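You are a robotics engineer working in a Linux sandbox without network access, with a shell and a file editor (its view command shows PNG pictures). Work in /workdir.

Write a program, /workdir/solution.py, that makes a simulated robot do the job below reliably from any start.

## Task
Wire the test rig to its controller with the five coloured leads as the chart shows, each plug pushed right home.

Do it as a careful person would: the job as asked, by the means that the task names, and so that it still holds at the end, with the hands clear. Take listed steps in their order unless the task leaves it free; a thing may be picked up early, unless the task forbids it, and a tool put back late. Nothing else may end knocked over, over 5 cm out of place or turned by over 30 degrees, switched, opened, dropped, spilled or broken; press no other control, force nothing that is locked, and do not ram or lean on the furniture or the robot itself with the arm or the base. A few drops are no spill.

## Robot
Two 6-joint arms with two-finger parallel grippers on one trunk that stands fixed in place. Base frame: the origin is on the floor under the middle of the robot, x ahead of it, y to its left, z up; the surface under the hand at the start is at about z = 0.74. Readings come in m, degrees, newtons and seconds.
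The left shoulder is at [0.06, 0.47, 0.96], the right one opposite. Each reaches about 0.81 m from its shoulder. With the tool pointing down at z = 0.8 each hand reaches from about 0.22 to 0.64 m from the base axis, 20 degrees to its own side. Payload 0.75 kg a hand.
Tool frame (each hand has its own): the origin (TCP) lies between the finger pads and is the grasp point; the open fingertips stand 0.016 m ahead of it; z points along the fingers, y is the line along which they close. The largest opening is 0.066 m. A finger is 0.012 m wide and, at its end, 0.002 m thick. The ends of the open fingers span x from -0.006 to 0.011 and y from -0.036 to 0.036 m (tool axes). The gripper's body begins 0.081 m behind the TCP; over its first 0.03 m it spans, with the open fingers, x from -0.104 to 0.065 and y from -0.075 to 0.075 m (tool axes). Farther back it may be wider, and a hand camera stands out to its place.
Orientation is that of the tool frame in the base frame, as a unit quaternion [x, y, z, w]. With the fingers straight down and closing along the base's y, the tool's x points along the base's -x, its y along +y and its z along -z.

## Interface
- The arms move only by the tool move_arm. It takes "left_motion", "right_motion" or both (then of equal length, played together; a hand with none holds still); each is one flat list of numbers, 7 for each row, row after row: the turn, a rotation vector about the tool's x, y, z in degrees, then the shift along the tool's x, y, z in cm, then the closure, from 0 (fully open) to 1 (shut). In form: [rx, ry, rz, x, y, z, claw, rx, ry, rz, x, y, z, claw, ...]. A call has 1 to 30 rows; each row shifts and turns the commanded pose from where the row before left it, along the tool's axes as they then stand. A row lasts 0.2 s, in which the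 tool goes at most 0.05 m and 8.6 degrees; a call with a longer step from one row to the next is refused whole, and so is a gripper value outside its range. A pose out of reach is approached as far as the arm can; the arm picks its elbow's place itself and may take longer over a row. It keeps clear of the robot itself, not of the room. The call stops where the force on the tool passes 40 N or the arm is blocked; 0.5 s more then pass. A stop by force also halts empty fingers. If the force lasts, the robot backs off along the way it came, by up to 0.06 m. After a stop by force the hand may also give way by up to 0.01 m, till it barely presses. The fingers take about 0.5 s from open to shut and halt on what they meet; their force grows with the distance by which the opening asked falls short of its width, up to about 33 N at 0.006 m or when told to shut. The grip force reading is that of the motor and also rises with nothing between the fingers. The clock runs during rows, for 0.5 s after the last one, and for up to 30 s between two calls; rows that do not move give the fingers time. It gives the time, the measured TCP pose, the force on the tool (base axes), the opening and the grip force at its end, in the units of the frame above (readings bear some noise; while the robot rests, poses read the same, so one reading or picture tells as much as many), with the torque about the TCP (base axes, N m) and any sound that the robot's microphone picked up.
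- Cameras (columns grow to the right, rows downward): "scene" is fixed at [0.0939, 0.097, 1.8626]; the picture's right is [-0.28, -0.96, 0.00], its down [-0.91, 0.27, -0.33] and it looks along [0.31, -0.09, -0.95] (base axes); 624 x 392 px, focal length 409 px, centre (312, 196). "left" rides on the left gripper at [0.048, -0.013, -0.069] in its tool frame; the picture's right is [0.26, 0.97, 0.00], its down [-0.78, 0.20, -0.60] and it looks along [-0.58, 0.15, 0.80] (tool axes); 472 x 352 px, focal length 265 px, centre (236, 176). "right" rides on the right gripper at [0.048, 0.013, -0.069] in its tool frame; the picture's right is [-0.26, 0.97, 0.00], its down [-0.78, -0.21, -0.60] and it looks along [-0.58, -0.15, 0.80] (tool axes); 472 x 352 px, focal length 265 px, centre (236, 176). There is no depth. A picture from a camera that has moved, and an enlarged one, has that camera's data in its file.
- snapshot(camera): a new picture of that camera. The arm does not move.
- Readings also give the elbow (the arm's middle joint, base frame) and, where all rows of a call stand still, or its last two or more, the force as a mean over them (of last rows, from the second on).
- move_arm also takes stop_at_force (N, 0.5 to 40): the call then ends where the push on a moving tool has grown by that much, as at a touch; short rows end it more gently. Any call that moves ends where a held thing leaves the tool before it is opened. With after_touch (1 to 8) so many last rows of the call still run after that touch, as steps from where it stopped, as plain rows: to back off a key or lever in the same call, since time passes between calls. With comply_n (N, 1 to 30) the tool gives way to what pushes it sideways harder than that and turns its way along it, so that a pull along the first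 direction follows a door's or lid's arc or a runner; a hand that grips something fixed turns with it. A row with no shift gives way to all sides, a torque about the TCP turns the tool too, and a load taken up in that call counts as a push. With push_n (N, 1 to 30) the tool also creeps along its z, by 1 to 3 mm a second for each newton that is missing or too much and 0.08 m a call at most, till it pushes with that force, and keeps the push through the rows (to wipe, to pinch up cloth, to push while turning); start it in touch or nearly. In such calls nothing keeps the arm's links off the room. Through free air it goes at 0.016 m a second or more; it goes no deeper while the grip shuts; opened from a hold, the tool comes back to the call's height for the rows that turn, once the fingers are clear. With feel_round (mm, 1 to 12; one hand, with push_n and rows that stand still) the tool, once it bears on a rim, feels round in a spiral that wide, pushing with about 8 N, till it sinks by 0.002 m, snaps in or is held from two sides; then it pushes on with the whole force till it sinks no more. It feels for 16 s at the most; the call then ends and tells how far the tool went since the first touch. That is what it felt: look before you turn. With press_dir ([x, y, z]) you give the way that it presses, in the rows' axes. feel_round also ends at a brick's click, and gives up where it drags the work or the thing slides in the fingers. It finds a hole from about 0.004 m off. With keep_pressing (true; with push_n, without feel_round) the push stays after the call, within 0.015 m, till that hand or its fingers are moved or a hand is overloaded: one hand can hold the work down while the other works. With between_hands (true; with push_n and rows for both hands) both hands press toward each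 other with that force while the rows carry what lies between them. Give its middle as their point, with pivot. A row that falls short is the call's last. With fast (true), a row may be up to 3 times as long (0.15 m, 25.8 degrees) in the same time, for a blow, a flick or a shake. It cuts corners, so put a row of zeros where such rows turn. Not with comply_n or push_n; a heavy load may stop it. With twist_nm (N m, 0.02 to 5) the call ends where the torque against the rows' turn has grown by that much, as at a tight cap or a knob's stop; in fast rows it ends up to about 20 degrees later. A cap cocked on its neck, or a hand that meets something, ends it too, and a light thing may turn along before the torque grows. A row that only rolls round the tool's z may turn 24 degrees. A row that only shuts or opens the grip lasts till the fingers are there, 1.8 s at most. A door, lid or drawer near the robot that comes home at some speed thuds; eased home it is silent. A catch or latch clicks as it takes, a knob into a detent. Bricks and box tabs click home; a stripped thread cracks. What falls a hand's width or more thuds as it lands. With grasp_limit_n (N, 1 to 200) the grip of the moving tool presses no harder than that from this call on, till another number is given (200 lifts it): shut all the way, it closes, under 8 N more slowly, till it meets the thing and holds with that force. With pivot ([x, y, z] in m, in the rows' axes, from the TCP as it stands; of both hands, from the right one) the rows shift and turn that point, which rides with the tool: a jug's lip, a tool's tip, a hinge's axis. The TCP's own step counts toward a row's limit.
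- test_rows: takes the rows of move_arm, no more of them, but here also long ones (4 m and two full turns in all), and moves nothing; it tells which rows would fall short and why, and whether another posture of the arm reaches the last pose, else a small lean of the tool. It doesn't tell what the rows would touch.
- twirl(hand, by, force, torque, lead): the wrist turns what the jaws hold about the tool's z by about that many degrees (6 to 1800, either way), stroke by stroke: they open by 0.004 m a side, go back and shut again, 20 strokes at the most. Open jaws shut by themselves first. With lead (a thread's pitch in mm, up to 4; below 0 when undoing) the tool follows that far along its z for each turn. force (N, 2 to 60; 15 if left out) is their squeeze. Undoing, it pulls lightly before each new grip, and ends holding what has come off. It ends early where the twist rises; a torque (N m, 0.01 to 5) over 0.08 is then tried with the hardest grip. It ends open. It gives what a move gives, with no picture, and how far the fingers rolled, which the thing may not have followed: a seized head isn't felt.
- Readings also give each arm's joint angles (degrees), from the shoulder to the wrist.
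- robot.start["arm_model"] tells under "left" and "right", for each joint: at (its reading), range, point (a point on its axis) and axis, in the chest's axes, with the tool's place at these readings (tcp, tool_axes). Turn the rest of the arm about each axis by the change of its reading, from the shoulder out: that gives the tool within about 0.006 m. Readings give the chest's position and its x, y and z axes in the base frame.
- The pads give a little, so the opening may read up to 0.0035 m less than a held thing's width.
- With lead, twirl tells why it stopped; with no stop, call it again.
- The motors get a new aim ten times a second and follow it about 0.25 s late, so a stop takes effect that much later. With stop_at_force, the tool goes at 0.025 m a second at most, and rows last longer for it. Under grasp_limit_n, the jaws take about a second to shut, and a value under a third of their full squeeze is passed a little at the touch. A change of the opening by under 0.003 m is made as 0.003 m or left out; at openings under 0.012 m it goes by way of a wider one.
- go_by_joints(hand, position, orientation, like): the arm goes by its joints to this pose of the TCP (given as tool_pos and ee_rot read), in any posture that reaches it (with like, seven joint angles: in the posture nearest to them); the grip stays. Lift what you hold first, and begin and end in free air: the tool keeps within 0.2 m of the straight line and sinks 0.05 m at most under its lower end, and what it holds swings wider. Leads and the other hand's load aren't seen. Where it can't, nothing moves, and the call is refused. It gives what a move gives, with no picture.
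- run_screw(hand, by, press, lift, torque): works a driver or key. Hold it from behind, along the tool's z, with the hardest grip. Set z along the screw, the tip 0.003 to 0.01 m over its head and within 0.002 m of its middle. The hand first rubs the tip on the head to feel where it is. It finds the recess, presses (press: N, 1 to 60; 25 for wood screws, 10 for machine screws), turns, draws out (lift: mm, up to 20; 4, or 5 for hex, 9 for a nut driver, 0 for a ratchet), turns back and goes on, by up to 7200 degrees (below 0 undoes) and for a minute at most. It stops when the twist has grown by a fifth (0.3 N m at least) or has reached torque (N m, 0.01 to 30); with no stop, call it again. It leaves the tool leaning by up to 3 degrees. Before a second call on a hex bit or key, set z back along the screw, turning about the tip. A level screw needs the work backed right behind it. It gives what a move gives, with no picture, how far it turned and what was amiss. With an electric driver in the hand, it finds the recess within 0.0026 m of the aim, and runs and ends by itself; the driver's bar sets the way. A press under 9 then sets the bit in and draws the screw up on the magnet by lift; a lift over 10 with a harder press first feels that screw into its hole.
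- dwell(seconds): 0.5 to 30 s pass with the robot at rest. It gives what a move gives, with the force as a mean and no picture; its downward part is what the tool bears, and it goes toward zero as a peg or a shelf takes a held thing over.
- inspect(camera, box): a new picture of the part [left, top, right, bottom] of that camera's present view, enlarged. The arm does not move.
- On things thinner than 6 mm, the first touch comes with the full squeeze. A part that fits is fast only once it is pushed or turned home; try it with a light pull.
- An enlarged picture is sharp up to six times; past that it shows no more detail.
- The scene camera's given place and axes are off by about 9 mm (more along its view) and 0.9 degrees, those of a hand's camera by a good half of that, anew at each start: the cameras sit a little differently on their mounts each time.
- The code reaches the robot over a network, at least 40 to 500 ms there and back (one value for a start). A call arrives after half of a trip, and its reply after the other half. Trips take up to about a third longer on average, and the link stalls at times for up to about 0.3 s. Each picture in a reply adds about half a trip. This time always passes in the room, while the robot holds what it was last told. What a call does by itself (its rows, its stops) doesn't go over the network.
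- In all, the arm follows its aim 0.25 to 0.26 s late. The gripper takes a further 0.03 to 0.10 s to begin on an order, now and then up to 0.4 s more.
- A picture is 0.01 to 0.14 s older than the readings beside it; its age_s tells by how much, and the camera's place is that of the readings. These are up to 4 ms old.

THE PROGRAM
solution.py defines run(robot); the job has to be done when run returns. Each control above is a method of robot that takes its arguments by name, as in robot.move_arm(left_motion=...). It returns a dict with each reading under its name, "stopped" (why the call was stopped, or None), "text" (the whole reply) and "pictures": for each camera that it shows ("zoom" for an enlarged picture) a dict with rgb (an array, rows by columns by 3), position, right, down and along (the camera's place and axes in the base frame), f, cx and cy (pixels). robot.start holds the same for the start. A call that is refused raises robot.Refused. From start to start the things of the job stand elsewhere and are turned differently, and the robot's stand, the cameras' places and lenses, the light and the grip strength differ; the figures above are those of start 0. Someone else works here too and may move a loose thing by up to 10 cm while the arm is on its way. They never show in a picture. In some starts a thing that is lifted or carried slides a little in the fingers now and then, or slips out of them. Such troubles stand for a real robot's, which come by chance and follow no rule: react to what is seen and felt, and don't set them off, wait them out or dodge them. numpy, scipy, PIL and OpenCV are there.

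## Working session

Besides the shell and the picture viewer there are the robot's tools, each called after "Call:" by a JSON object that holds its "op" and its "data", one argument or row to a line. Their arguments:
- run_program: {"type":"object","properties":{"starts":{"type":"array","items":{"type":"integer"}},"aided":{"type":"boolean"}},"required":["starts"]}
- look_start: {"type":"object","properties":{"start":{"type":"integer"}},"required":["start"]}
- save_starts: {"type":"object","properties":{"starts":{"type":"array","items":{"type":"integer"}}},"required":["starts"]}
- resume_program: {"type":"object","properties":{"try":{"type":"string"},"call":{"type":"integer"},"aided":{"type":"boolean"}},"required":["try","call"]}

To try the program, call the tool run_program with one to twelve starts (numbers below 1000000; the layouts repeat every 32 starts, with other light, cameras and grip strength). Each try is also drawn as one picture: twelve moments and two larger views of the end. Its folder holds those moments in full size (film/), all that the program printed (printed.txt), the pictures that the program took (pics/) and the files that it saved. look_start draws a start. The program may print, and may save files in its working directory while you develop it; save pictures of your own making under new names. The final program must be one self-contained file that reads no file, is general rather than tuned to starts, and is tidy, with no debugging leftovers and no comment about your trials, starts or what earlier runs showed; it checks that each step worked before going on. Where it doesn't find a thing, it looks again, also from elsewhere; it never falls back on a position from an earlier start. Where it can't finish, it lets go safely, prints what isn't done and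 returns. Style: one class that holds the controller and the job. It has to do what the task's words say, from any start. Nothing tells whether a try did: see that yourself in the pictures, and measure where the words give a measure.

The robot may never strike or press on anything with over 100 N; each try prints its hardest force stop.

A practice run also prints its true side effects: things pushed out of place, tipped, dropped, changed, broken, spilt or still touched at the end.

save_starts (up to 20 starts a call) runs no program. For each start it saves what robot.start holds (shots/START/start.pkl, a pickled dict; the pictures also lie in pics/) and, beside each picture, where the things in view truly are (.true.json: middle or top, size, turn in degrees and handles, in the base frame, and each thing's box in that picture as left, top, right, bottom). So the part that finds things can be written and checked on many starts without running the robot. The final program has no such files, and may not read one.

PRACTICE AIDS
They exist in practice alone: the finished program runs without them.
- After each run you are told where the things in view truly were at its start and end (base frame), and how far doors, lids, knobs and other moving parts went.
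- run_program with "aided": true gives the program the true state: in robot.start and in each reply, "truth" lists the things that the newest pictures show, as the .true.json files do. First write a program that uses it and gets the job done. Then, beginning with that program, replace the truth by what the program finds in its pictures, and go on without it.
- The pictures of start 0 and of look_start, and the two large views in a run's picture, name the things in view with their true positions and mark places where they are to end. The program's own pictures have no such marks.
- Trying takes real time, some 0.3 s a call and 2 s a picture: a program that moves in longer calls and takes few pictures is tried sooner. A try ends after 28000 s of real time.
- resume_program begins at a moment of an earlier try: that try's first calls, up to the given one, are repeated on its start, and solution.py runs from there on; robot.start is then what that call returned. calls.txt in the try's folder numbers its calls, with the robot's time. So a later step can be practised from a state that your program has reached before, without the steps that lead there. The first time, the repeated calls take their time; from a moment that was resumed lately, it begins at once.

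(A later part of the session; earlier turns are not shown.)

Call:
{"op": "run_program", "data": {
  "starts": [6000,6001,6002,6003,6004,6005,6006,6007,6008,6009,6010,6011]
}}

```text
start 6000: the program ran to its end; ended at 668 s after 425 calls; force stops 7, the hardest at 40 N; side effects: none; picture: runs/046_start6000/film.png
truly, at the start (base frame, m): red lead middle [0.42, 0.095, 0.743]; red plug middle [0.375, 0.441, 0.748], turned 9.0 degrees; red plug middle [0.462, -0.248, 0.748], turned 1.0 degrees; black lead middle [0.213, 0.004, 0.743]; black plug middle [0.218, 0.33, 0.748], turned 0.0 degrees; black plug middle [0.208, -0.323, 0.748], turned 0.0 degrees; yellow lead middle [0.395, -0.111, 0.743]; yellow plug middle [0.458, 0.206, 0.748], turned -13.0 degrees; yellow plug middle [0.334, -0.43, 0.748], turned -10.0 degrees; green lead middle [0.28, -0.087, 0.743]; green plug middle [0.278, 0.273, 0.748], turned 1.0 degrees; green plug middle [0.284, -0.448, 0.748], turned 1.0 degrees; blue lead middle [0.367, 0.014, 0.743]; blue plug middle [0.373, 0.35, 0.748], turned 0.0 degrees; blue plug middle [0.361, -0.323, 0.748], turned -5.0 degrees
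truly, at the end (base frame, m): red lead middle [0.338, 0.127, 0.757]; red plug middle [0.481, 0.36, 0.79], turned -90.0 degrees; red plug middle [0.481, -0.085, 0.79], turned -91.0 degrees; black lead middle [0.352, 0.078, 0.763]; black plug middle [0.481, 0.295, 0.79], turned -96.0 degrees; black plug middle [0.481, -0.145, 0.79], turned 86.0 degrees; yellow lead middle [0.372, -0.04, 0.76]; yellow plug middle [0.479, 0.204, 0.79], turned 96.0 degrees; yellow plug middle [0.479, -0.285, 0.79], turned 82.0 degrees; green lead middle [0.336, -0.107, 0.759]; green plug middle [0.479, 0.13, 0.79], turned -93.0 degrees; green plug middle [0.479, -0.345, 0.79], turned 61.0 degrees; blue lead middle [0.334, -0.042, 0.757]; blue plug middle [0.479, 0.055, 0.79], turned -91.0 degrees; blue plug middle [0.479, -0.225, 0.79], turned -86.0 degrees

start 6001: the program ran to its end; ended at 543 s after 434 calls; force stops 8, the hardest at 40 N; side effects: none; picture: runs/046_start6001/film.png
truly, at the start (base frame, m): red lead middle [0.487, -0.074, 0.743]; red plug middle [0.482, 0.276, 0.748], turned 2.0 degrees; red plug middle [0.49, -0.425, 0.748], turned 2.0 degrees; black lead middle [0.4, 0.148, 0.743]; black plug middle [0.397, 0.475, 0.748], turned 2.0 degrees; black plug middle [0.404, -0.178, 0.748], turned 2.0 degrees; yellow lead middle [0.511, 0.039, 0.743]; yellow plug middle [0.519, 0.363, 0.748], turned 0.0 degrees; yellow plug middle [0.504, -0.285, 0.748], turned 0.0 degrees; green lead middle [0.301, 0.039, 0.743]; green plug middle [0.282, 0.399, 0.748], turned 4.0 degrees; green plug middle [0.32, -0.321, 0.748], turned 4.0 degrees; blue lead middle [0.429, 0.025, 0.743]; blue plug middle [0.407, 0.361, 0.748], turned 5.0 degrees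; blue plug middle [0.451, -0.31, 0.748], turned 5.0 degrees
truly, at the end (base frame, m): red lead middle [0.428, 0.169, 0.757]; red plug middle [0.531, 0.41, 0.79], turned -83.0 degrees; red plug middle [0.531, -0.035, 0.79], turned -88.0 degrees; black lead middle [0.405, 0.126, 0.76]; black plug middle [0.531, 0.345, 0.79], turned 87.0 degrees; black plug middle [0.531, -0.095, 0.79], turned -93.0 degrees; yellow lead middle [0.433, 0.015, 0.76]; yellow plug middle [0.529, 0.255, 0.79], turned 90.0 degrees; yellow plug middle [0.529, -0.235, 0.79], turned 81.0 degrees; green lead middle [0.386, -0.054, 0.76]; green plug middle [0.529, 0.18, 0.79], turned -80.0 degrees; green plug middle [0.529, -0.295, 0.79], turned 30.0 degrees; blue lead middle [0.419, -0.011, 0.756]; blue plug middle [0.529, 0.105, 0.79], turned -92.0 degrees; blue plug middle [0.529, -0.175, 0.791], turned 18.0 degrees

start 6002: the program ran to its end; ended at 410 s after 360 calls; force stops 7, the hardest at 40 N; side effects: none; picture: runs/046_start6002/film.png
truly, at the start (base frame, m): red lead middle [0.376, -0.055, 0.743]; red plug middle [0.395, 0.295, 0.748], turned -2.0 degrees; red plug middle [0.355, -0.405, 0.748], turned -2.0 degrees; black lead middle [0.291, 0.099, 0.743]; black plug middle [0.281, 0.425, 0.748], turned 3.0 degrees; black plug middle [0.301, -0.227, 0.748], turned 3.0 degrees; yellow lead middle [0.488, -0.028, 0.743]; yellow plug middle [0.487, 0.296, 0.748], turned 1.0 degrees; yellow plug middle [0.489, -0.352, 0.748], turned 1.0 degrees; green lead middle [0.33, 0.057, 0.743]; green plug middle [0.316, 0.417, 0.748], turned 3.0 degrees; green plug middle [0.344, -0.303, 0.748], turned 3.0 degrees; blue lead middle [0.435, 0.101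, 0.743]; blue plug middle [0.427, 0.437, 0.748], turned 2.0 degrees; blue plug middle [0.442, -0.235, 0.748], turned 2.0 degrees
truly, at the end (base frame, m): red lead middle [0.39, 0.18, 0.757]; red plug middle [0.531, 0.41, 0.79], turned 87.0 degrees; red plug middle [0.531, -0.035, 0.79], turned -90.0 degrees; black lead middle [0.402, 0.128, 0.763]; black plug middle [0.531, 0.345, 0.79], turned -80.0 degrees; black plug middle [0.532, -0.095, 0.79], turned -90.0 degrees; yellow lead middle [0.428, 0.012, 0.758]; yellow plug middle [0.529, 0.255, 0.79], turned 89.0 degrees; yellow plug middle [0.529, -0.235, 0.79], turned -18.0 degrees; green lead middle [0.388, -0.054, 0.759]; green plug middle [0.529, 0.18, 0.79], turned -120.0 degrees; green plug middle [0.529, -0.295, 0.79], turned -4.0 degrees; blue lead middle [0.392, 0.018, 0.758]; blue plug middle [0.529, 0.105, 0.79], turned -89.0 degrees; blue plug middle [0.529, -0.175, 0.79], turned 92.0 degrees

start 6003: the program ran to its end; ended at 539 s after 390 calls; force stops 4, the hardest at 40 N; side effects: none; picture: runs/046_start6003/film.png
truly, at the start (base frame, m): red lead middle [0.254, -0.187, 0.743]; red plug middle [0.211, 0.16, 0.748], turned 3.0 degrees; red plug middle [0.282, -0.536, 0.748], turned 8.0 degrees; black lead middle [0.232, -0.036, 0.743]; black plug middle [0.236, 0.289, 0.748], turned 5.0 degrees; black plug middle [0.228, -0.358, 0.748], turned 17.0 degrees; yellow lead middle [0.424, 0.004, 0.743]; yellow plug middle [0.429, 0.328, 0.748], turned 0.0 degrees; yellow plug middle [0.418, -0.321, 0.748], turned 0.0 degrees; green lead middle [0.309, -0.073, 0.743]; green plug middle [0.292, 0.286, 0.748], turned 4.0 degrees; green plug middle [0.328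, -0.433, 0.748], turned 4.0 degrees; blue lead middle [0.35, -0.173, 0.743]; blue plug middle [0.355, 0.163, 0.748], turned 0.0 degrees; blue plug middle [0.344, -0.509, 0.748], turned 0.0 degrees
truly, at the end (base frame, m): red lead middle [0.336, 0.088, 0.759]; red plug middle [0.481, 0.31, 0.79], turned -93.0 degrees; red plug middle [0.481, -0.135, 0.79], turned 57.0 degrees; black lead middle [0.352, 0.026, 0.762]; black plug middle [0.481, 0.245, 0.79], turned -89.0 degrees; black plug middle [0.481, -0.195, 0.79], turned -94.0 degrees; yellow lead middle [0.377, -0.088, 0.761]; yellow plug middle [0.479, 0.155, 0.79], turned 54.0 degrees; yellow plug middle [0.479, -0.335, 0.791], turned 75.0 degrees; green lead middle [0.337, -0.154, 0.757]; green plug middle [0.479, 0.08, 0.79], turned -87.0 degrees; green plug middle [0.479, -0.395, 0.79], turned -87.0 degrees; blue lead middle [0.393, -0.151, 0.76]; blue plug middle [0.479, 0.006, 0.79], turned -93.0 degrees; blue plug middle [0.479, -0.275, 0.79], turned 30.0 degrees

start 6004: the program ran to its end; ended at 470 s after 371 calls; force stops 6, the hardest at 40 N; side effects: none; picture: runs/046_start6004/film.png
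truly, at the start (base frame, m): red lead middle [0.38, 0.002, 0.743]; red plug middle [0.37, 0.353, 0.748], turned 3.0 degrees; red plug middle [0.39, -0.348, 0.748], turned 3.0 degrees; black lead middle [0.323, -0.048, 0.745]; black plug middle [0.364, 0.266, 0.748], turned -166.0 degrees; black plug middle [0.308, -0.362, 0.748], turned 21.0 degrees; yellow lead middle [0.475, 0.062, 0.743]; yellow plug middle [0.485, 0.386, 0.748], turned -1.0 degrees; yellow plug middle [0.465, -0.262, 0.748], turned -1.0 degrees; green lead middle [0.353, 0.111, 0.744]; green plug middle [0.327, 0.453, 0.748], turned 167.0 degrees; green plug middle [0.333, -0.213, 0.748], turned -42.0 degrees; blue lead middle [0.417, 0.094, 0.743]; blue plug middle [0.406, 0.431, 0.748], turned 3.0 degrees; blue plug middle [0.428, -0.242, 0.748], turned 3.0 degrees
truly, at the end (base frame, m): red lead middle [0.385, 0.191, 0.759]; red plug middle [0.531, 0.41, 0.79], turned -92.0 degrees; red plug middle [0.531, -0.035, 0.79], turned -89.0 degrees; black lead middle [0.404, 0.127, 0.76]; black plug middle [0.531, 0.345, 0.79], turned -92.0 degrees; black plug middle [0.531, -0.095, 0.79], turned -92.0 degrees; yellow lead middle [0.43, 0.011, 0.756]; yellow plug middle [0.529, 0.255, 0.791], turned 122.0 degrees; yellow plug middle [0.529, -0.235, 0.79], turned 99.0 degrees; green lead middle [0.39, -0.05, 0.758]; green plug middle [0.529, 0.18, 0.79], turned 96.0 degrees; green plug middle [0.529, -0.295, 0.791], turned 84.0 degrees; blue lead middle [0.431, 0.026, 0.757]; blue plug middle [0.529, 0.105, 0.79], turned -92.0 degrees; blue plug middle [0.529, -0.175, 0.79], turned -5.0 degrees

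start 6005: the program ran to its end; ended at 478 s after 413 calls; force stops 7, the hardest at 40 N; side effects: none; picture: runs/046_start6005/film.png
truly, at the start (base frame, m): red lead middle [0.326, -0.017, 0.743]; red plug middle [0.328, 0.333, 0.748], turned 1.0 degrees; red plug middle [0.323, -0.367, 0.748], turned 1.0 degrees; black lead middle [0.226, -0.085, 0.743]; black plug middle [0.225, 0.241, 0.748], turned 1.0 degrees; black plug middle [0.227, -0.412, 0.748], turned 1.0 degrees; yellow lead middle [0.439, 0.044, 0.744]; yellow plug middle [0.414, 0.35, 0.748], turned 16.0 degrees; yellow plug middle [0.375, -0.26, 0.748], turned -4.0 degrees; green lead middle [0.276, -0.088, 0.743]; green plug middle [0.281, 0.272, 0.748], turned 0.0 degrees; green plug middle [0.272, -0.448, 0.748], turned 0.0 degrees; blue lead middle [0.422, -0.132, 0.743]; blue plug middle [0.377, 0.191, 0.748], turned -3.0 degrees; blue plug middle [0.468, -0.454, 0.748], turned -2.0 degrees
truly, at the end (base frame, m): red lead middle [0.336, 0.137, 0.759]; red plug middle [0.481, 0.36, 0.79], turned -89.0 degrees; red plug middle [0.481, -0.085, 0.79], turned -101.0 degrees; black lead middle [0.352, 0.076, 0.763]; black plug middle [0.481, 0.295, 0.79], turned 92.0 degrees; black plug middle [0.481, -0.145, 0.79], turned 87.0 degrees; yellow lead middle [0.375, -0.039, 0.76]; yellow plug middle [0.479, 0.205, 0.79], turned 90.0 degrees; yellow plug middle [0.479, -0.285, 0.791], turned -81.0 degrees; green lead middle [0.337, -0.105, 0.759]; green plug middle [0.479, 0.13, 0.791], turned -113.0 degrees; green plug middle [0.479, -0.345, 0.79], turned 51.0 degrees; blue lead middle [0.409, -0.096, 0.757]; blue plug middle [0.479, 0.055, 0.79], turned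 -90.0 degrees; blue plug middle [0.479, -0.226, 0.79], turned 87.0 degrees

start 6006: the program ran to its end; ended at 483 s after 405 calls; force stops 3, the hardest at 40 N; side effects: none; picture: runs/046_start6006/film.png
truly, at the start (base frame, m): red lead middle [0.424, -0.027, 0.744]; red plug middle [0.456, 0.321, 0.748], turned -6.0 degrees; red plug middle [0.377, -0.373, 0.748], turned -5.0 degrees; black lead middle [0.272, 0.123, 0.743]; black plug middle [0.242, 0.449, 0.748], turned 6.0 degrees; black plug middle [0.302, -0.202, 0.748], turned 6.0 degrees; yellow lead middle [0.394, -0.012, 0.743]; yellow plug middle [0.364, 0.31, 0.748], turned 0.0 degrees; yellow plug middle [0.44, -0.333, 0.748], turned 9.0 degrees; green lead middle [0.235, -0.002, 0.743]; green plug middle [0.209, 0.357, 0.748], turned 5.0 degrees; green plug middle [0.263, -0.361, 0.748], turned 5.0 degrees; blue lead middle [0.348, 0.059, 0.743]; blue plug middle [0.34, 0.395, 0.748], turned -3.0 degrees; blue plug middle [0.356, -0.277, 0.748], turned 2.0 degrees
truly, at the end (base frame, m): red lead middle [0.34, 0.179, 0.757]; red plug middle [0.481, 0.41, 0.79], turned -88.0 degrees; red plug middle [0.481, -0.035, 0.79], turned -92.0 degrees; black lead middle [0.353, 0.127, 0.763]; black plug middle [0.481, 0.345, 0.79], turned -85.0 degrees; black plug middle [0.481, -0.095, 0.79], turned -93.0 degrees; yellow lead middle [0.375, 0.01, 0.759]; yellow plug middle [0.479, 0.255, 0.79], turned -88.0 degrees; yellow plug middle [0.479, -0.235, 0.791], turned 84.0 degrees; green lead middle [0.334, -0.054, 0.761]; green plug middle [0.479, 0.18, 0.789], turned 7.0 degrees; green plug middle [0.479, -0.295, 0.791], turned -75.0 degrees; blue lead middle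 [0.322, -0.015, 0.757]; blue plug middle [0.479, 0.105, 0.79], turned 89.0 degrees; blue plug middle [0.479, -0.175, 0.79], turned 102.0 degrees

start 6007: the program ran to its end; ended at 450 s after 359 calls; force stops 4, the hardest at 40 N; side effects: none; picture: runs/046_start6007/film.png
truly, at the start (base frame, m): red lead middle [0.316, -0.067, 0.743]; red plug middle [0.37, 0.278, 0.748], turned -8.0 degrees; red plug middle [0.26, -0.411, 0.748], turned -7.0 degrees; black lead middle [0.331, -0.013, 0.743]; black plug middle [0.285, 0.306, 0.748], turned -4.0 degrees; black plug middle [0.378, -0.334, 0.748], turned 8.0 degrees; yellow lead middle [0.431, -0.043, 0.743]; yellow plug middle [0.441, 0.281, 0.748], turned -1.0 degrees; yellow plug middle [0.421, -0.367, 0.748], turned 1.0 degrees; green lead middle [0.276, 0.067, 0.744]; green plug middle [0.312, 0.419, 0.748], turned 2.0 degrees; green plug middle [0.313, -0.28, 0.748], turned -170.0 degrees; blue lead middle [0.41, 0.065, 0.744]; blue plug middle [0.383, 0.4, 0.748], turned -177.0 degrees; blue plug middle [0.496, -0.254, 0.748], turned 31.0 degrees
truly, at the end (base frame, m): red lead middle [0.389, 0.174, 0.759]; red plug middle [0.531, 0.41, 0.79], turned -89.0 degrees; red plug middle [0.531, -0.035, 0.79], turned -90.0 degrees; black lead middle [0.405, 0.113, 0.761]; black plug middle [0.531, 0.345, 0.79], turned -89.0 degrees; black plug middle [0.531, -0.095, 0.79], turned -92.0 degrees; yellow lead middle [0.424, 0.008, 0.758]; yellow plug middle [0.529, 0.255, 0.79], turned -88.0 degrees; yellow plug middle [0.529, -0.235, 0.79], turned -100.0 degrees; green lead middle [0.404, -0.023, 0.763]; green plug middle [0.529, 0.18, 0.79], turned -106.0 degrees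; green plug middle [0.529, -0.295, 0.79], turned -90.0 degrees; blue lead middle [0.381, -0.046, 0.76]; blue plug middle [0.529, 0.105, 0.79], turned 118.0 degrees; blue plug middle [0.529, -0.175, 0.79], turned 88.0 degrees

start 6008: the program ran to its end; ended at 712 s after 504 calls; force stops 8, the hardest at 40 N; side effects: none; picture: runs/046_start6008/film.png
truly, at the start (base frame, m): red lead middle [0.393, -0.027, 0.743]; red plug middle [0.436, 0.319, 0.748], turned -7.0 degrees; red plug middle [0.348, -0.372, 0.748], turned -6.0 degrees; black lead middle [0.23, 0.158, 0.743]; black plug middle [0.236, 0.484, 0.748], turned 0.0 degrees; black plug middle [0.223, -0.169, 0.748], turned 0.0 degrees; yellow lead middle [0.465, 0.142, 0.743]; yellow plug middle [0.469, 0.466, 0.748], turned 0.0 degrees; yellow plug middle [0.461, -0.182, 0.748], turned 0.0 degrees; green lead middle [0.334, 0.183, 0.743]; green plug middle [0.319, 0.543, 0.748], turned 4.0 degrees; green plug middle [0.352, -0.177, 0.748], turned 4.0 degrees; blue lead middle [0.388, 0.028, 0.744]; blue plug middle [0.359, 0.358, 0.748], turned 4.0 degrees; blue plug middle [0.402, -0.298, 0.748], turned -15.0 degrees
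truly, at the end (base frame, m): red lead middle [0.339, 0.23, 0.76]; red plug middle [0.482, 0.46, 0.79], turned -89.0 degrees; red plug middle [0.481, 0.015, 0.79], turned -91.0 degrees; black lead middle [0.351, 0.172, 0.764]; black plug middle [0.481, 0.395, 0.79], turned -89.0 degrees; black plug middle [0.481, -0.045, 0.79], turned -92.0 degrees; yellow lead middle [0.377, 0.059, 0.759]; yellow plug middle [0.479, 0.305, 0.79], turned -99.0 degrees; yellow plug middle [0.479, -0.185, 0.79], turned -87.0 degrees; green lead middle [0.34, 0.012, 0.758]; green plug middle [0.479, 0.23, 0.79], turned 154.0 degrees; green plug middle [0.479, -0.245, 0.79], turned -130.0 degrees; blue lead middle [0.32, 0.003, 0.761]; blue plug middle [0.479, 0.155, 0.79], turned 92.0 degrees; blue plug middle [0.479, -0.125, 0.79], turned -90.0 degrees

start 6009: the program ran to its end; ended at 494 s after 390 calls; force stops 5, the hardest at 40 N; side effects: none; picture: runs/046_start6009/film.png
truly, at the start (base frame, m): red lead middle [0.325, -0.087, 0.743]; red plug middle [0.324, 0.258, 0.748], turned 5.0 degrees; red plug middle [0.329, -0.433, 0.748], turned 8.0 degrees; black lead middle [0.251, 0.06, 0.743]; black plug middle [0.249, 0.387, 0.748], turned 1.0 degrees; black plug middle [0.252, -0.266, 0.748], turned 1.0 degrees; yellow lead middle [0.449, 0.004, 0.743]; yellow plug middle [0.443, 0.328, 0.748], turned 2.0 degrees; yellow plug middle [0.456, -0.32, 0.748], turned 2.0 degrees; green lead middle [0.318, -0.078, 0.743]; green plug middle [0.273, 0.277, 0.748], turned -171.0 degrees; green plug middle [0.363, -0.434, 0.748], turned 7.0 degrees; blue lead middle [0.383, 0.011, 0.743]; blue plug middle [0.374, 0.347, 0.748], turned 3.0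 degrees; blue plug middle [0.392, -0.326, 0.748], turned 3.0 degrees
truly, at the end (base frame, m): red lead middle [0.338, 0.13, 0.758]; red plug middle [0.481, 0.36, 0.79], turned -90.0 degrees; red plug middle [0.481, -0.085, 0.79], turned -153.0 degrees; black lead middle [0.353, 0.078, 0.762]; black plug middle [0.481, 0.295, 0.79], turned -89.0 degrees; black plug middle [0.481, -0.145, 0.79], turned -90.0 degrees; yellow lead middle [0.374, -0.041, 0.759]; yellow plug middle [0.479, 0.205, 0.79], turned 88.0 degrees; yellow plug middle [0.479, -0.285, 0.79], turned -87.0 degrees; green lead middle [0.338, -0.101, 0.757]; green plug middle [0.479, 0.13, 0.79], turned 118.0 degrees; green plug middle [0.479, -0.345, 0.79], turned 73.0 degrees; blue lead middle [0.381, -0.033, 0.757]; blue plug middle [0.479, 0.055, 0.79], turned -95.0 degrees; blue plug middle [0.479, -0.225, 0.79], turned 70.0 degrees

start 6010: the program ran to its end; ended at 474 s after 434 calls; force stops 6, the hardest at 40 N; side effects: none; picture: runs/046_start6010/film.png
truly, at the start (base frame, m): red lead middle [0.452, -0.066, 0.746]; red plug middle [0.39, 0.246, 0.748], turned 42.0 degrees; red plug middle [0.371, -0.4, 0.748], turned 165.0 degrees; black lead middle [0.35, -0.007, 0.744]; black plug middle [0.356, 0.317, 0.748], turned 1.0 degrees; black plug middle [0.369, -0.332, 0.748], turned 1.0 degrees; yellow lead middle [0.496, 0.054, 0.743]; yellow plug middle [0.496, 0.378, 0.748], turned 4.0 degrees; yellow plug middle [0.497, -0.27, 0.748], turned 1.0 degrees; green lead middle [0.366, -0.026, 0.743]; green plug middle [0.32, 0.328, 0.748], turned 2.0 degrees; green plug middle [0.429, -0.378, 0.748], turned 16.0 degrees; blue lead middle [0.446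, 0.077, 0.743]; blue plug middle [0.461, 0.411, 0.748], turned -2.0 degrees; blue plug middle [0.428, -0.256, 0.748], turned -8.0 degrees
truly, at the end (base frame, m): red lead middle [0.396, 0.186, 0.759]; red plug middle [0.531, 0.41, 0.79], turned -90.0 degrees; red plug middle [0.531, -0.035, 0.79], turned -90.0 degrees; black lead middle [0.402, 0.125, 0.76]; black plug middle [0.531, 0.345, 0.79], turned -89.0 degrees; black plug middle [0.531, -0.095, 0.79], turned -91.0 degrees; yellow lead middle [0.45, 0.002, 0.755]; yellow plug middle [0.529, 0.255, 0.79], turned 89.0 degrees; yellow plug middle [0.529, -0.235, 0.79], turned -99.0 degrees; green lead middle [0.389, -0.044, 0.759]; green plug middle [0.529, 0.18, 0.79], turned -83.0 degrees; green plug middle [0.529, -0.295, 0.79], turned 72.0 degrees; blue lead middle [0.405, 0.019, 0.757]; blue plug middle [0.529, 0.105, 0.79], turned -92.0 degrees; blue plug middle [0.529, -0.175, 0.79], turned 74.0 degrees

start 6011: the program ran to its end; ended at 628 s after 538 calls; force stops 8, the hardest at 40 N; side effects: none; picture: runs/046_start6011/film.png
truly, at the start (base frame, m): red lead middle [0.447, 0.013, 0.743]; red plug middle [0.391, 0.357, 0.748], turned 11.0 degrees; red plug middle [0.507, -0.328, 0.748], turned 4.0 degrees; black lead middle [0.336, 0.052, 0.743]; black plug middle [0.291, 0.375, 0.748], turned 9.0 degrees; black plug middle [0.379, -0.271, 0.748], turned 9.0 degrees; yellow lead middle [0.495, 0.138, 0.743]; yellow plug middle [0.459, 0.457, 0.748], turned 4.0 degrees; yellow plug middle [0.512, -0.184, 0.748], turned 5.0 degrees; green lead middle [0.3, 0.074, 0.743]; green plug middle [0.33, 0.43, 0.748], turned 5.0 degrees; green plug middle [0.283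, -0.282, 0.748], turned -2.0 degrees; blue lead middle [0.482, -0.034, 0.744]; blue plug middle [0.508, 0.298, 0.748], turned 7.0 degrees; blue plug middle [0.437, -0.364, 0.748], turned -173.0 degrees
truly, at the end (base frame, m): red lead middle [0.471, 0.205, 0.758]; red plug middle [0.531, 0.46, 0.79], turned -85.0 degrees; red plug middle [0.531, 0.014, 0.79], turned -88.0 degrees; black lead middle [0.409, 0.161, 0.757]; black plug middle [0.531, 0.395, 0.79], turned -90.0 degrees; black plug middle [0.531, -0.045, 0.79], turned -91.0 degrees; yellow lead middle [0.441, 0.067, 0.762]; yellow plug middle [0.529, 0.305, 0.791], turned 97.0 degrees; yellow plug middle [0.529, -0.185, 0.791], turned 70.0 degrees; green lead middle [0.407, 0.012, 0.757]; green plug middle [0.529, 0.23, 0.79], turned -116.0 degrees; green plug middle [0.529, -0.245, 0.79], turned -71.0 degrees; blue lead middle [0.443, 0.004, 0.772]; blue plug middle [0.529, 0.155, 0.79], turned 96.0 degrees; blue plug middle [0.529, -0.125, 0.79], turned 90.0 degrees
right hand, yellow lead: a pose is out of reach
right hand, yellow lead: no plug lies where it was seen
right hand, blue lead: the socket is empty
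```

View /workdir/runs/046_start6011/film.png

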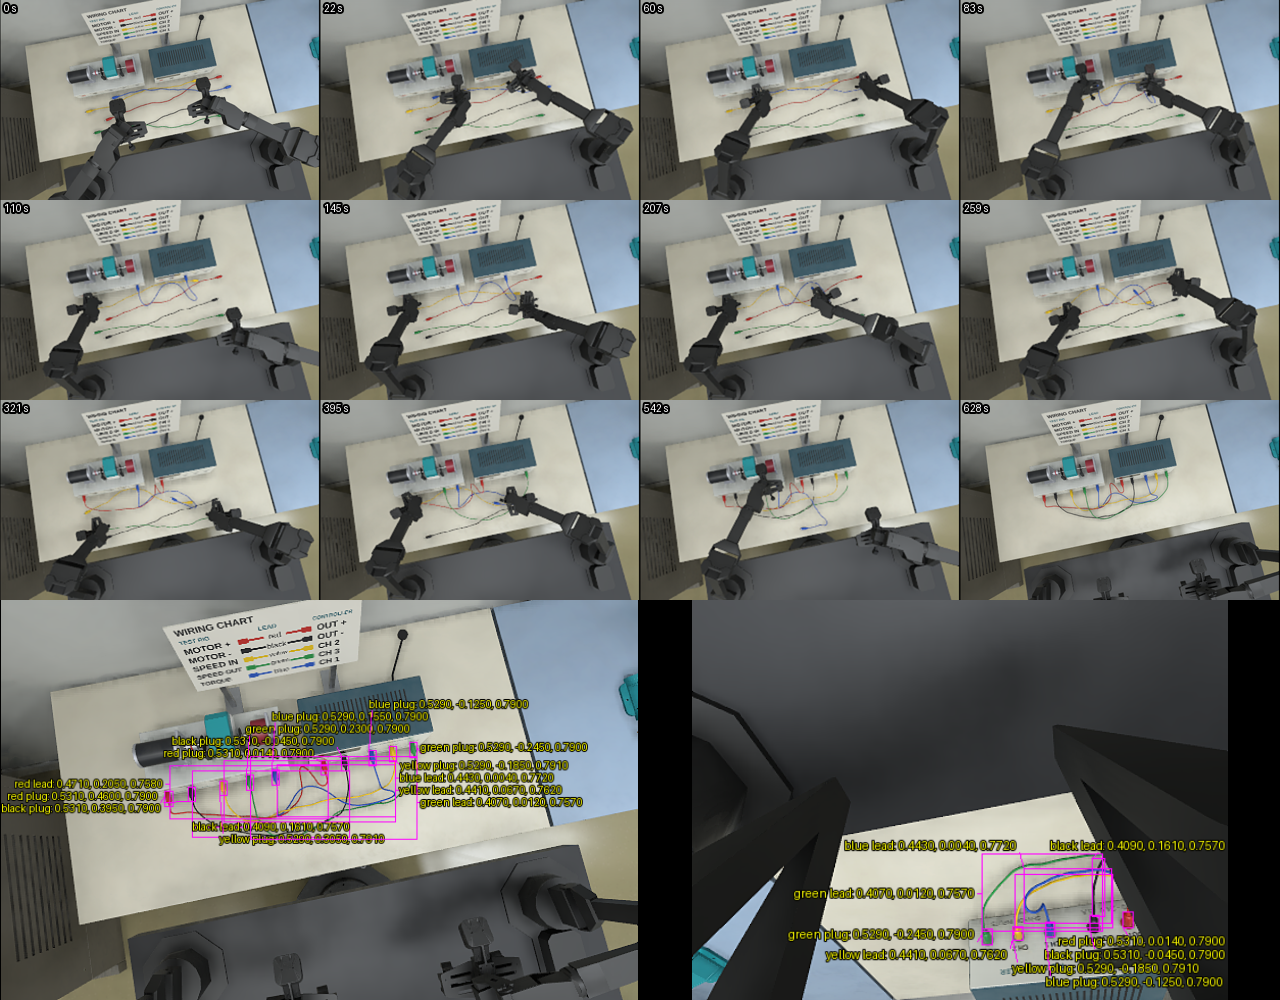

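```bash
cd /workdir; grep -il "thud" runs/046_*/* 2>/dev/null | head; head -5 runs/046_start6011/calls.txt; grep -v "move_arm$\|inspect$\|snapshot$" runs/046_start6011/calls.txt | head -12 | cut -c1-160
```

```text
1 3.3 s move_arm
2 3.3 s snapshot
3 5.2 s move_arm
4 7.8 s move_arm
5 7.8 s snapshot
```

Call:
{"op": "run_program", "data": {
  "starts": [6012,6013,6014,6015,6016,6017,6018,6019,6020,6021]
}}

```text
start 6012: the program ran to its end; ended at 567 s after 427 calls; force stops 4, the hardest at 40 N; side effects: none; picture: runs/047_start6012/film.png
truly, at the start (base frame, m): red lead middle [0.389, 0.107, 0.743]; red plug middle [0.344, 0.45, 0.748], turned 10.0 degrees; red plug middle [0.453, -0.232, 0.748], turned 8.0 degrees; black lead middle [0.226, -0.007, 0.743]; black plug middle [0.229, 0.32, 0.748], turned 0.0 degrees; black plug middle [0.223, -0.333, 0.748], turned 0.0 degrees; yellow lead middle [0.419, -0.049, 0.743]; yellow plug middle [0.42, 0.273, 0.748], turned 1.0 degrees; yellow plug middle [0.414, -0.37, 0.748], turned 3.0 degrees; green lead middle [0.323, -0.064, 0.743]; green plug middle [0.289, 0.294, 0.748], turned 12.0 degrees; green plug middle [0.348, -0.424, 0.748], turned 7.0 degrees; blue lead middle [0.347, -0.003, 0.743]; blue plug middle [0.297, 0.326, 0.748], turned 22.0 degrees; blue plug middle [0.351, -0.339, 0.748], turned 1.0 degrees
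truly, at the end (base frame, m): red lead middle [0.342, 0.128, 0.756]; red plug middle [0.481, 0.36, 0.79], turned 88.0 degrees; red plug middle [0.481, -0.085, 0.79], turned 93.0 degrees; black lead middle [0.354, 0.076, 0.76]; black plug middle [0.481, 0.295, 0.79], turned -88.0 degrees; black plug middle [0.481, -0.145, 0.79], turned 97.0 degrees; yellow lead middle [0.381, -0.037, 0.76]; yellow plug middle [0.479, 0.205, 0.791], turned 97.0 degrees; yellow plug middle [0.479, -0.285, 0.79], turned 88.0 degrees; green lead middle [0.351, -0.09, 0.758]; green plug middle [0.479, 0.13, 0.79], turned 91.0 degrees; green plug middle [0.479, -0.345, 0.79], turned 94.0 degrees; blue lead middle [0.357, -0.06, 0.756]; blue plug middle [0.479, 0.055, 0.79], turned -97.0 degrees; blue plug middle [0.479, -0.225, 0.79], turned 43.0 degrees

start 6013: the program ran to its end; ended at 473 s after 344 calls; force stops 5, the hardest at 40 N; side effects: none; picture: runs/047_start6013/film.png
truly, at the start (base frame, m): red lead middle [0.421, 0.126, 0.744]; red plug middle [0.468, 0.471, 0.748], turned -4.0 degrees; red plug middle [0.356, -0.216, 0.748], turned 168.0 degrees; black lead middle [0.297, 0.032, 0.743]; black plug middle [0.298, 0.358, 0.748], turned 1.0 degrees; black plug middle [0.296, -0.295, 0.748], turned 1.0 degrees; yellow lead middle [0.498, -0.087, 0.743]; yellow plug middle [0.489, 0.237, 0.748], turned 3.0 degrees; yellow plug middle [0.505, -0.411, 0.748], turned 3.0 degrees; green lead middle [0.439, 0.134, 0.743]; green plug middle [0.403, 0.488, 0.748], turned 6.0 degrees; green plug middle [0.39, -0.212, 0.748], turned -28.0 degrees; blue lead middle [0.428, -0.053, 0.744]; blue plug middle [0.404, 0.283, 0.748], turned 4.0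 degrees; blue plug middle [0.446, -0.389, 0.748], turned 5.0 degrees
truly, at the end (base frame, m): red lead middle [0.409, 0.157, 0.759]; red plug middle [0.531, 0.41, 0.79], turned -90.0 degrees; red plug middle [0.531, -0.035, 0.79], turned -90.0 degrees; black lead middle [0.403, 0.125, 0.763]; black plug middle [0.531, 0.345, 0.79], turned 99.0 degrees; black plug middle [0.532, -0.095, 0.79], turned -90.0 degrees; yellow lead middle [0.429, 0.022, 0.76]; yellow plug middle [0.529, 0.255, 0.79], turned 90.0 degrees; yellow plug middle [0.529, -0.235, 0.79], turned 90.0 degrees; green lead middle [0.425, -0.03, 0.756]; green plug middle [0.529, 0.18, 0.79], turned -105.0 degrees; green plug middle [0.529, -0.295, 0.79], turned 7.0 degrees; blue lead middle [0.429, -0.037, 0.756]; blue plug middle [0.529, 0.105, 0.79], turned -89.0 degrees; blue plug middle [0.529, -0.175, 0.79], turned 43.0 degrees

start 6014: the program ran to its end; ended at 599 s after 547 calls; force stops 4, the hardest at 40 N; side effects: none; picture: runs/047_start6014/film.png
truly, at the start (base frame, m): red lead middle [0.336, -0.094, 0.744]; red plug middle [0.302, 0.253, 0.748], turned -4.0 degrees; red plug middle [0.341, -0.442, 0.748], turned 2.0 degrees; black lead middle [0.22, -0.024, 0.743]; black plug middle [0.225, 0.303, 0.748], turned 0.0 degrees; black plug middle [0.215, -0.35, 0.748], turned 0.0 degrees; yellow lead middle [0.446, -0.073, 0.743]; yellow plug middle [0.466, 0.25, 0.748], turned -3.0 degrees; yellow plug middle [0.426, -0.397, 0.748], turned -3.0 degrees; green lead middle [0.334, 0.058, 0.743]; green plug middle [0.376, 0.415, 0.748], turned -6.0 degrees; green plug middle [0.292, -0.299, 0.748], turned -6.0 degrees; blue lead middle [0.427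, 0.043, 0.743]; blue plug middle [0.457, 0.378, 0.748], turned -4.0 degrees; blue plug middle [0.396, -0.292, 0.748], turned -4.0 degrees
truly, at the end (base frame, m): red lead middle [0.355, 0.106, 0.758]; red plug middle [0.481, 0.36, 0.79], turned -88.0 degrees; red plug middle [0.481, -0.085, 0.79], turned 90.0 degrees; black lead middle [0.351, 0.075, 0.762]; black plug middle [0.482, 0.295, 0.79], turned 89.0 degrees; black plug middle [0.481, -0.145, 0.79], turned 85.0 degrees; yellow lead middle [0.377, -0.041, 0.758]; yellow plug middle [0.479, 0.205, 0.79], turned 90.0 degrees; yellow plug middle [0.479, -0.285, 0.79], turned 87.0 degrees; green lead middle [0.356, -0.076, 0.759]; green plug middle [0.479, 0.13, 0.79], turned -74.0 degrees; green plug middle [0.479, -0.345, 0.79], turned -81.0 degrees; blue lead middle [0.353, -0.03, 0.759]; blue plug middle [0.479, 0.055, 0.79], turned -118.0 degrees; blue plug middle [0.479, -0.225, 0.79], turned 97.0 degrees

start 6015: the program ran to its end; ended at 497 s after 383 calls; force stops 4, the hardest at 40 N; side effects: none; picture: runs/047_start6015/film.png
truly, at the start (base frame, m): red lead middle [0.325, -0.042, 0.743]; red plug middle [0.329, 0.309, 0.748], turned 0.0 degrees; red plug middle [0.32, -0.392, 0.748], turned 0.0 degrees; black lead middle [0.232, -0.034, 0.743]; black plug middle [0.244, 0.292, 0.748], turned -1.0 degrees; black plug middle [0.219, -0.36, 0.748], turned -1.0 degrees; yellow lead middle [0.429, -0.135, 0.743]; yellow plug middle [0.422, 0.189, 0.748], turned 2.0 degrees; yellow plug middle [0.437, -0.46, 0.748], turned 2.0 degrees; green lead middle [0.305, 0.037, 0.743]; green plug middle [0.31, 0.397, 0.748], turned 1.0 degrees; green plug middle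 [0.302, -0.324, 0.748], turned 0.0 degrees; blue lead middle [0.292, -0.11, 0.744]; blue plug middle [0.395, 0.194, 0.748], turned -45.0 degrees; blue plug middle [0.264, -0.443, 0.748], turned -2.0 degrees
truly, at the end (base frame, m): red lead middle [0.347, 0.117, 0.756]; red plug middle [0.481, 0.36, 0.79], turned -85.0 degrees; red plug middle [0.481, -0.085, 0.79], turned -14.0 degrees; black lead middle [0.352, 0.078, 0.764]; black plug middle [0.482, 0.295, 0.79], turned -90.0 degrees; black plug middle [0.481, -0.145, 0.79], turned 92.0 degrees; yellow lead middle [0.377, -0.04, 0.759]; yellow plug middle [0.479, 0.205, 0.79], turned 92.0 degrees; yellow plug middle [0.479, -0.285, 0.79], turned 90.0 degrees; green lead middle [0.338, -0.103, 0.759]; green plug middle [0.479, 0.13, 0.79], turned -133.0 degrees; green plug middle [0.479, -0.345, 0.79], turned 60.0 degrees; blue lead middle [0.35, -0.022, 0.758]; blue plug middle [0.479, 0.055, 0.79], turned -91.0 degrees; blue plug middle [0.479, -0.225, 0.79], turned 99.0 degrees

start 6016: the program ran to its end; ended at 519 s after 365 calls; force stops 7, the hardest at 40 N; side effects: none; picture: runs/047_start6016/film.png
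truly, at the start (base frame, m): red lead middle [0.388, 0.094, 0.743]; red plug middle [0.4, 0.445, 0.748], turned -1.0 degrees; red plug middle [0.376, -0.256, 0.748], turned -1.0 degrees; black lead middle [0.284, -0.011, 0.743]; black plug middle [0.303, 0.315, 0.748], turned -2.0 degrees; black plug middle [0.265, -0.337, 0.748], turned -2.0 degrees; yellow lead middle [0.448, -0.063, 0.745]; yellow plug middle [0.45, 0.261, 0.748], turned 2.0 degrees; yellow plug middle [0.445, -0.387, 0.748], turned 179.0 degrees; green lead middle [0.367, -0.096, 0.743]; green plug middle [0.363, 0.264, 0.748], turned 2.0 degrees; green plug middle [0.374, -0.456, 0.748], turned 2.0 degrees; blue lead middle [0.451, -0.089, 0.743]; blue plug middle [0.49, 0.245, 0.748], turned -6.0 degrees; blue plug middle [0.407, -0.421, 0.748], turned 177.0 degrees
truly, at the end (base frame, m): red lead middle [0.386, 0.189, 0.758]; red plug middle [0.531, 0.41, 0.79], turned -89.0 degrees; red plug middle [0.531, -0.035, 0.79], turned -90.0 degrees; black lead middle [0.403, 0.128, 0.762]; black plug middle [0.532, 0.345, 0.79], turned 89.0 degrees; black plug middle [0.532, -0.095, 0.79], turned -91.0 degrees; yellow lead middle [0.428, 0.002, 0.759]; yellow plug middle [0.529, 0.255, 0.79], turned -29.0 degrees; yellow plug middle [0.529, -0.235, 0.79], turned 92.0 degrees; green lead middle [0.39, -0.049, 0.757]; green plug middle [0.529, 0.18, 0.79], turned -172.0 degrees; green plug middle [0.529, -0.295, 0.79], turned 84.0 degrees; blue lead middle [0.473, -0.055, 0.76]; blue plug middle [0.529, 0.105, 0.79], turned -95.0 degrees; blue plug middle [0.529, -0.175, 0.79], turned -90.0 degrees

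start 6017: the program ran to its end; ended at 666 s after 440 calls; force stops 6, the hardest at 40 N; side effects: none; picture: runs/047_start6017/film.png
truly, at the start (base frame, m): red lead middle [0.389, -0.031, 0.743]; red plug middle [0.363, 0.319, 0.748], turned 5.0 degrees; red plug middle [0.414, -0.381, 0.748], turned 5.0 degrees; black lead middle [0.277, 0.003, 0.743]; black plug middle [0.297, 0.329, 0.748], turned -3.0 degrees; black plug middle [0.257, -0.323, 0.748], turned -3.0 degrees; yellow lead middle [0.505, 0.01, 0.743]; yellow plug middle [0.512, 0.334, 0.748], turned 0.0 degrees; yellow plug middle [0.519, -0.312, 0.748], turned 12.0 degrees; green lead middle [0.466, 0.12, 0.743]; green plug middle [0.435, 0.479, 0.748], turned 5.0 degrees; green plug middle [0.491, -0.24, 0.748], turned -7.0 degrees; blue lead middle [0.465, -0.058, 0.743]; blue plug middle [0.434, 0.276, 0.748], turned 7.0 degrees; blue plug middle [0.496, -0.392, 0.748], turned 6.0 degrees
truly, at the end (base frame, m): red lead middle [0.448, 0.125, 0.776]; red plug middle [0.531, 0.41, 0.79], turned -89.0 degrees; red plug middle [0.531, -0.036, 0.79], turned -87.0 degrees; black lead middle [0.405, 0.126, 0.757]; black plug middle [0.531, 0.345, 0.79], turned 88.0 degrees; black plug middle [0.531, -0.095, 0.79], turned -93.0 degrees; yellow lead middle [0.439, 0.024, 0.757]; yellow plug middle [0.529, 0.255, 0.79], turned 89.0 degrees; yellow plug middle [0.529, -0.235, 0.79], turned 119.0 degrees; green lead middle [0.423, -0.007, 0.768]; green plug middle [0.529, 0.18, 0.791], turned 79.0 degrees; green plug middle [0.529, -0.294, 0.79], turned 88.0 degrees; blue lead middle [0.45, -0.028, 0.76]; blue plug middle [0.529, 0.105, 0.79], turned -89.0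 degrees; blue plug middle [0.529, -0.175, 0.79], turned 91.0 degrees
right hand, green lead: no plug lies where it was seen

start 6018: the program ran to its end; ended at 600 s after 401 calls; force stops 2, the hardest at 40 N; side effects: none; picture: runs/047_start6018/film.png
truly, at the start (base frame, m): red lead middle [0.385, 0.029, 0.743]; red plug middle [0.424, 0.378, 0.748], turned -5.0 degrees; red plug middle [0.346, -0.319, 0.748], turned -5.0 degrees; black lead middle [0.218, -0.062, 0.743]; black plug middle [0.225, 0.264, 0.748], turned 0.0 degrees; black plug middle [0.211, -0.388, 0.748], turned 0.0 degrees; yellow lead middle [0.427, -0.025, 0.743]; yellow plug middle [0.437, 0.299, 0.748], turned -1.0 degrees; yellow plug middle [0.418, -0.349, 0.748], turned -1.0 degrees; green lead middle [0.274, -0.064, 0.743]; green plug middle [0.277, 0.296, 0.748], turned 0.0 degrees; green plug middle [0.271, -0.425, 0.748], turned -12.0 degrees; blue lead middle [0.298, -0.176, 0.743]; blue plug middle [0.361, 0.154, 0.748], turned -10.0 degrees; blue plug middle [0.234, -0.506, 0.748], turned -10.0 degrees
truly, at the end (base frame, m): red lead middle [0.338, 0.096, 0.756]; red plug middle [0.481, 0.31, 0.79], turned 92.0 degrees; red plug middle [0.481, -0.135, 0.79], turned 91.0 degrees; black lead middle [0.353, 0.027, 0.762]; black plug middle [0.481, 0.245, 0.79], turned 90.0 degrees; black plug middle [0.481, -0.195, 0.79], turned 58.0 degrees; yellow lead middle [0.374, -0.085, 0.76]; yellow plug middle [0.479, 0.155, 0.79], turned 89.0 degrees; yellow plug middle [0.479, -0.334, 0.79], turned 87.0 degrees; green lead middle [0.336, -0.155, 0.758]; green plug middle [0.479, 0.08, 0.79], turned -91.0 degrees; green plug middle [0.479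, -0.395, 0.79], turned -89.0 degrees; blue lead middle [0.322, -0.146, 0.757]; blue plug middle [0.479, 0.005, 0.79], turned -89.0 degrees; blue plug middle [0.479, -0.275, 0.79], turned -96.0 degrees

start 6019: the program ran to its end; ended at 400 s after 348 calls; force stops 6, the hardest at 40 N; side effects: none; picture: runs/047_start6019/film.png
truly, at the start (base frame, m): red lead middle [0.394, -0.045, 0.743]; red plug middle [0.387, 0.305, 0.748], turned 2.0 degrees; red plug middle [0.399, -0.396, 0.748], turned 2.0 degrees; black lead middle [0.283, 0.025, 0.743]; black plug middle [0.265, 0.351, 0.748], turned 4.0 degrees; black plug middle [0.301, -0.301, 0.748], turned 4.0 degrees; yellow lead middle [0.477, 0.039, 0.744]; yellow plug middle [0.514, 0.354, 0.748], turned -3.0 degrees; yellow plug middle [0.442, -0.27, 0.748], turned 13.0 degrees; green lead middle [0.338, 0.061, 0.743]; green plug middle [0.331, 0.421, 0.748], turned 2.0 degrees; green plug middle [0.346, -0.3, 0.748], turned 2.0 degrees; blue lead middle [0.452, -0.018, 0.743]; blue plug middle [0.439, 0.318, 0.748], turned 5.0 degrees; blue plug middle [0.481, -0.352, 0.748], turned 5.0 degrees
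truly, at the end (base frame, m): red lead middle [0.386, 0.187, 0.758]; red plug middle [0.531, 0.41, 0.79], turned -89.0 degrees; red plug middle [0.531, -0.035, 0.79], turned -89.0 degrees; black lead middle [0.402, 0.129, 0.763]; black plug middle [0.531, 0.345, 0.79], turned -109.0 degrees; black plug middle [0.532, -0.095, 0.79], turned -91.0 degrees; yellow lead middle [0.426, 0.01, 0.76]; yellow plug middle [0.529, 0.255, 0.79], turned 90.0 degrees; yellow plug middle [0.529, -0.235, 0.79], turned -91.0 degrees; green lead middle [0.387, -0.055, 0.758]; green plug middle [0.529, 0.18, 0.79], turned -134.0 degrees; green plug middle [0.529, -0.295, 0.791], turned 6.0 degrees; blue lead middle [0.406, 0.015, 0.758]; blue plug middle [0.529, 0.105, 0.79], turned -89.0 degrees; blue plug middle [0.529, -0.175, 0.791], turned 85.0 degrees

start 6020: the program ran to its end; ended at 710 s after 440 calls; force stops 4, the hardest at 40 N; side effects: none; picture: runs/047_start6020/film.png
truly, at the start (base frame, m): red lead middle [0.334, 0.027, 0.743]; red plug middle [0.327, 0.374, 0.748], turned 4.0 degrees; red plug middle [0.336, -0.321, 0.748], turned 3.0 degrees; black lead middle [0.237, -0.053, 0.743]; black plug middle [0.231, 0.273, 0.748], turned 2.0 degrees; black plug middle [0.244, -0.38, 0.748], turned 2.0 degrees; yellow lead middle [0.369, -0.055, 0.744]; yellow plug middle [0.271, 0.25, 0.748], turned 16.0 degrees; yellow plug middle [0.435, -0.368, 0.748], turned 13.0 degrees; green lead middle [0.271, 0.028, 0.743]; green plug middle [0.257, 0.388, 0.748], turned 3.0 degrees; green plug middle [0.287, -0.332, 0.748], turned 3.0 degrees; blue lead middle [0.414, 0.061, 0.743]; blue plug middle [0.369, 0.394, 0.748], turned 9.0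 degrees; blue plug middle [0.458, -0.272, 0.748], turned 9.0 degrees
truly, at the end (base frame, m): red lead middle [0.336, 0.189, 0.757]; red plug middle [0.481, 0.41, 0.79], turned -90.0 degrees; red plug middle [0.481, -0.035, 0.79], turned -91.0 degrees; black lead middle [0.352, 0.126, 0.762]; black plug middle [0.481, 0.345, 0.79], turned -90.0 degrees; black plug middle [0.481, -0.095, 0.79], turned -88.0 degrees; yellow lead middle [0.375, 0.01, 0.759]; yellow plug middle [0.479, 0.255, 0.79], turned -86.0 degrees; yellow plug middle [0.479, -0.235, 0.79], turned 85.0 degrees; green lead middle [0.336, -0.056, 0.758]; green plug middle [0.479, 0.18, 0.79], turned -87.0 degrees; green plug middle [0.479, -0.295, 0.79], turned 79.0 degrees; blue lead middle [0.426, 0.003, 0.759]; blue plug middle [0.479, 0.105, 0.79], turned -95.0 degrees; blue plug middle [0.479, -0.175, 0.791], turned 70.0 degrees

start 6021: the program ran to its end; ended at 635 s after 380 calls; force stops 5, the hardest at 40 N; side effects: none; picture: runs/047_start6021/film.png
truly, at the start (base frame, m): red lead middle [0.464, 0.115, 0.743]; red plug middle [0.422, 0.459, 0.748], turned 5.0 degrees; red plug middle [0.514, -0.221, 0.748], turned -6.0 degrees; black lead middle [0.329, -0.09, 0.744]; black plug middle [0.273, 0.23, 0.748], turned 5.0 degrees; black plug middle [0.374, -0.411, 0.748], turned 9.0 degrees; yellow lead middle [0.505, -0.011, 0.744]; yellow plug middle [0.453, 0.292, 0.748], turned 34.0 degrees; yellow plug middle [0.49, -0.327, 0.748], turned -173.0 degrees; green lead middle [0.307, 0.034, 0.743]; green plug middle [0.334, 0.391, 0.748], turned -3.0 degrees; green plug middle [0.273, -0.324, 0.748], turned -4.0 degrees; blue lead middle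 [0.426, -0.013, 0.743]; blue plug middle [0.4, 0.322, 0.748], turned 5.0 degrees; blue plug middle [0.451, -0.348, 0.748], turned 5.0 degrees
truly, at the end (base frame, m): red lead middle [0.46, 0.187, 0.757]; red plug middle [0.531, 0.41, 0.79], turned -90.0 degrees; red plug middle [0.531, -0.036, 0.79], turned -88.0 degrees; black lead middle [0.405, 0.119, 0.758]; black plug middle [0.531, 0.345, 0.79], turned -96.0 degrees; black plug middle [0.531, -0.095, 0.79], turned -91.0 degrees; yellow lead middle [0.426, 0.01, 0.758]; yellow plug middle [0.529, 0.255, 0.79], turned 86.0 degrees; yellow plug middle [0.529, -0.235, 0.79], turned 90.0 degrees; green lead middle [0.385, -0.055, 0.76]; green plug middle [0.529, 0.18, 0.79], turned -101.0 degrees; green plug middle [0.529, -0.295, 0.79], turned 59.0 degrees; blue lead middle [0.393, 0.01, 0.759]; blue plug middle [0.529, 0.105, 0.79], turned 105.0 degrees; blue plug middle [0.529, -0.175, 0.79], turned 87.0 degrees
```

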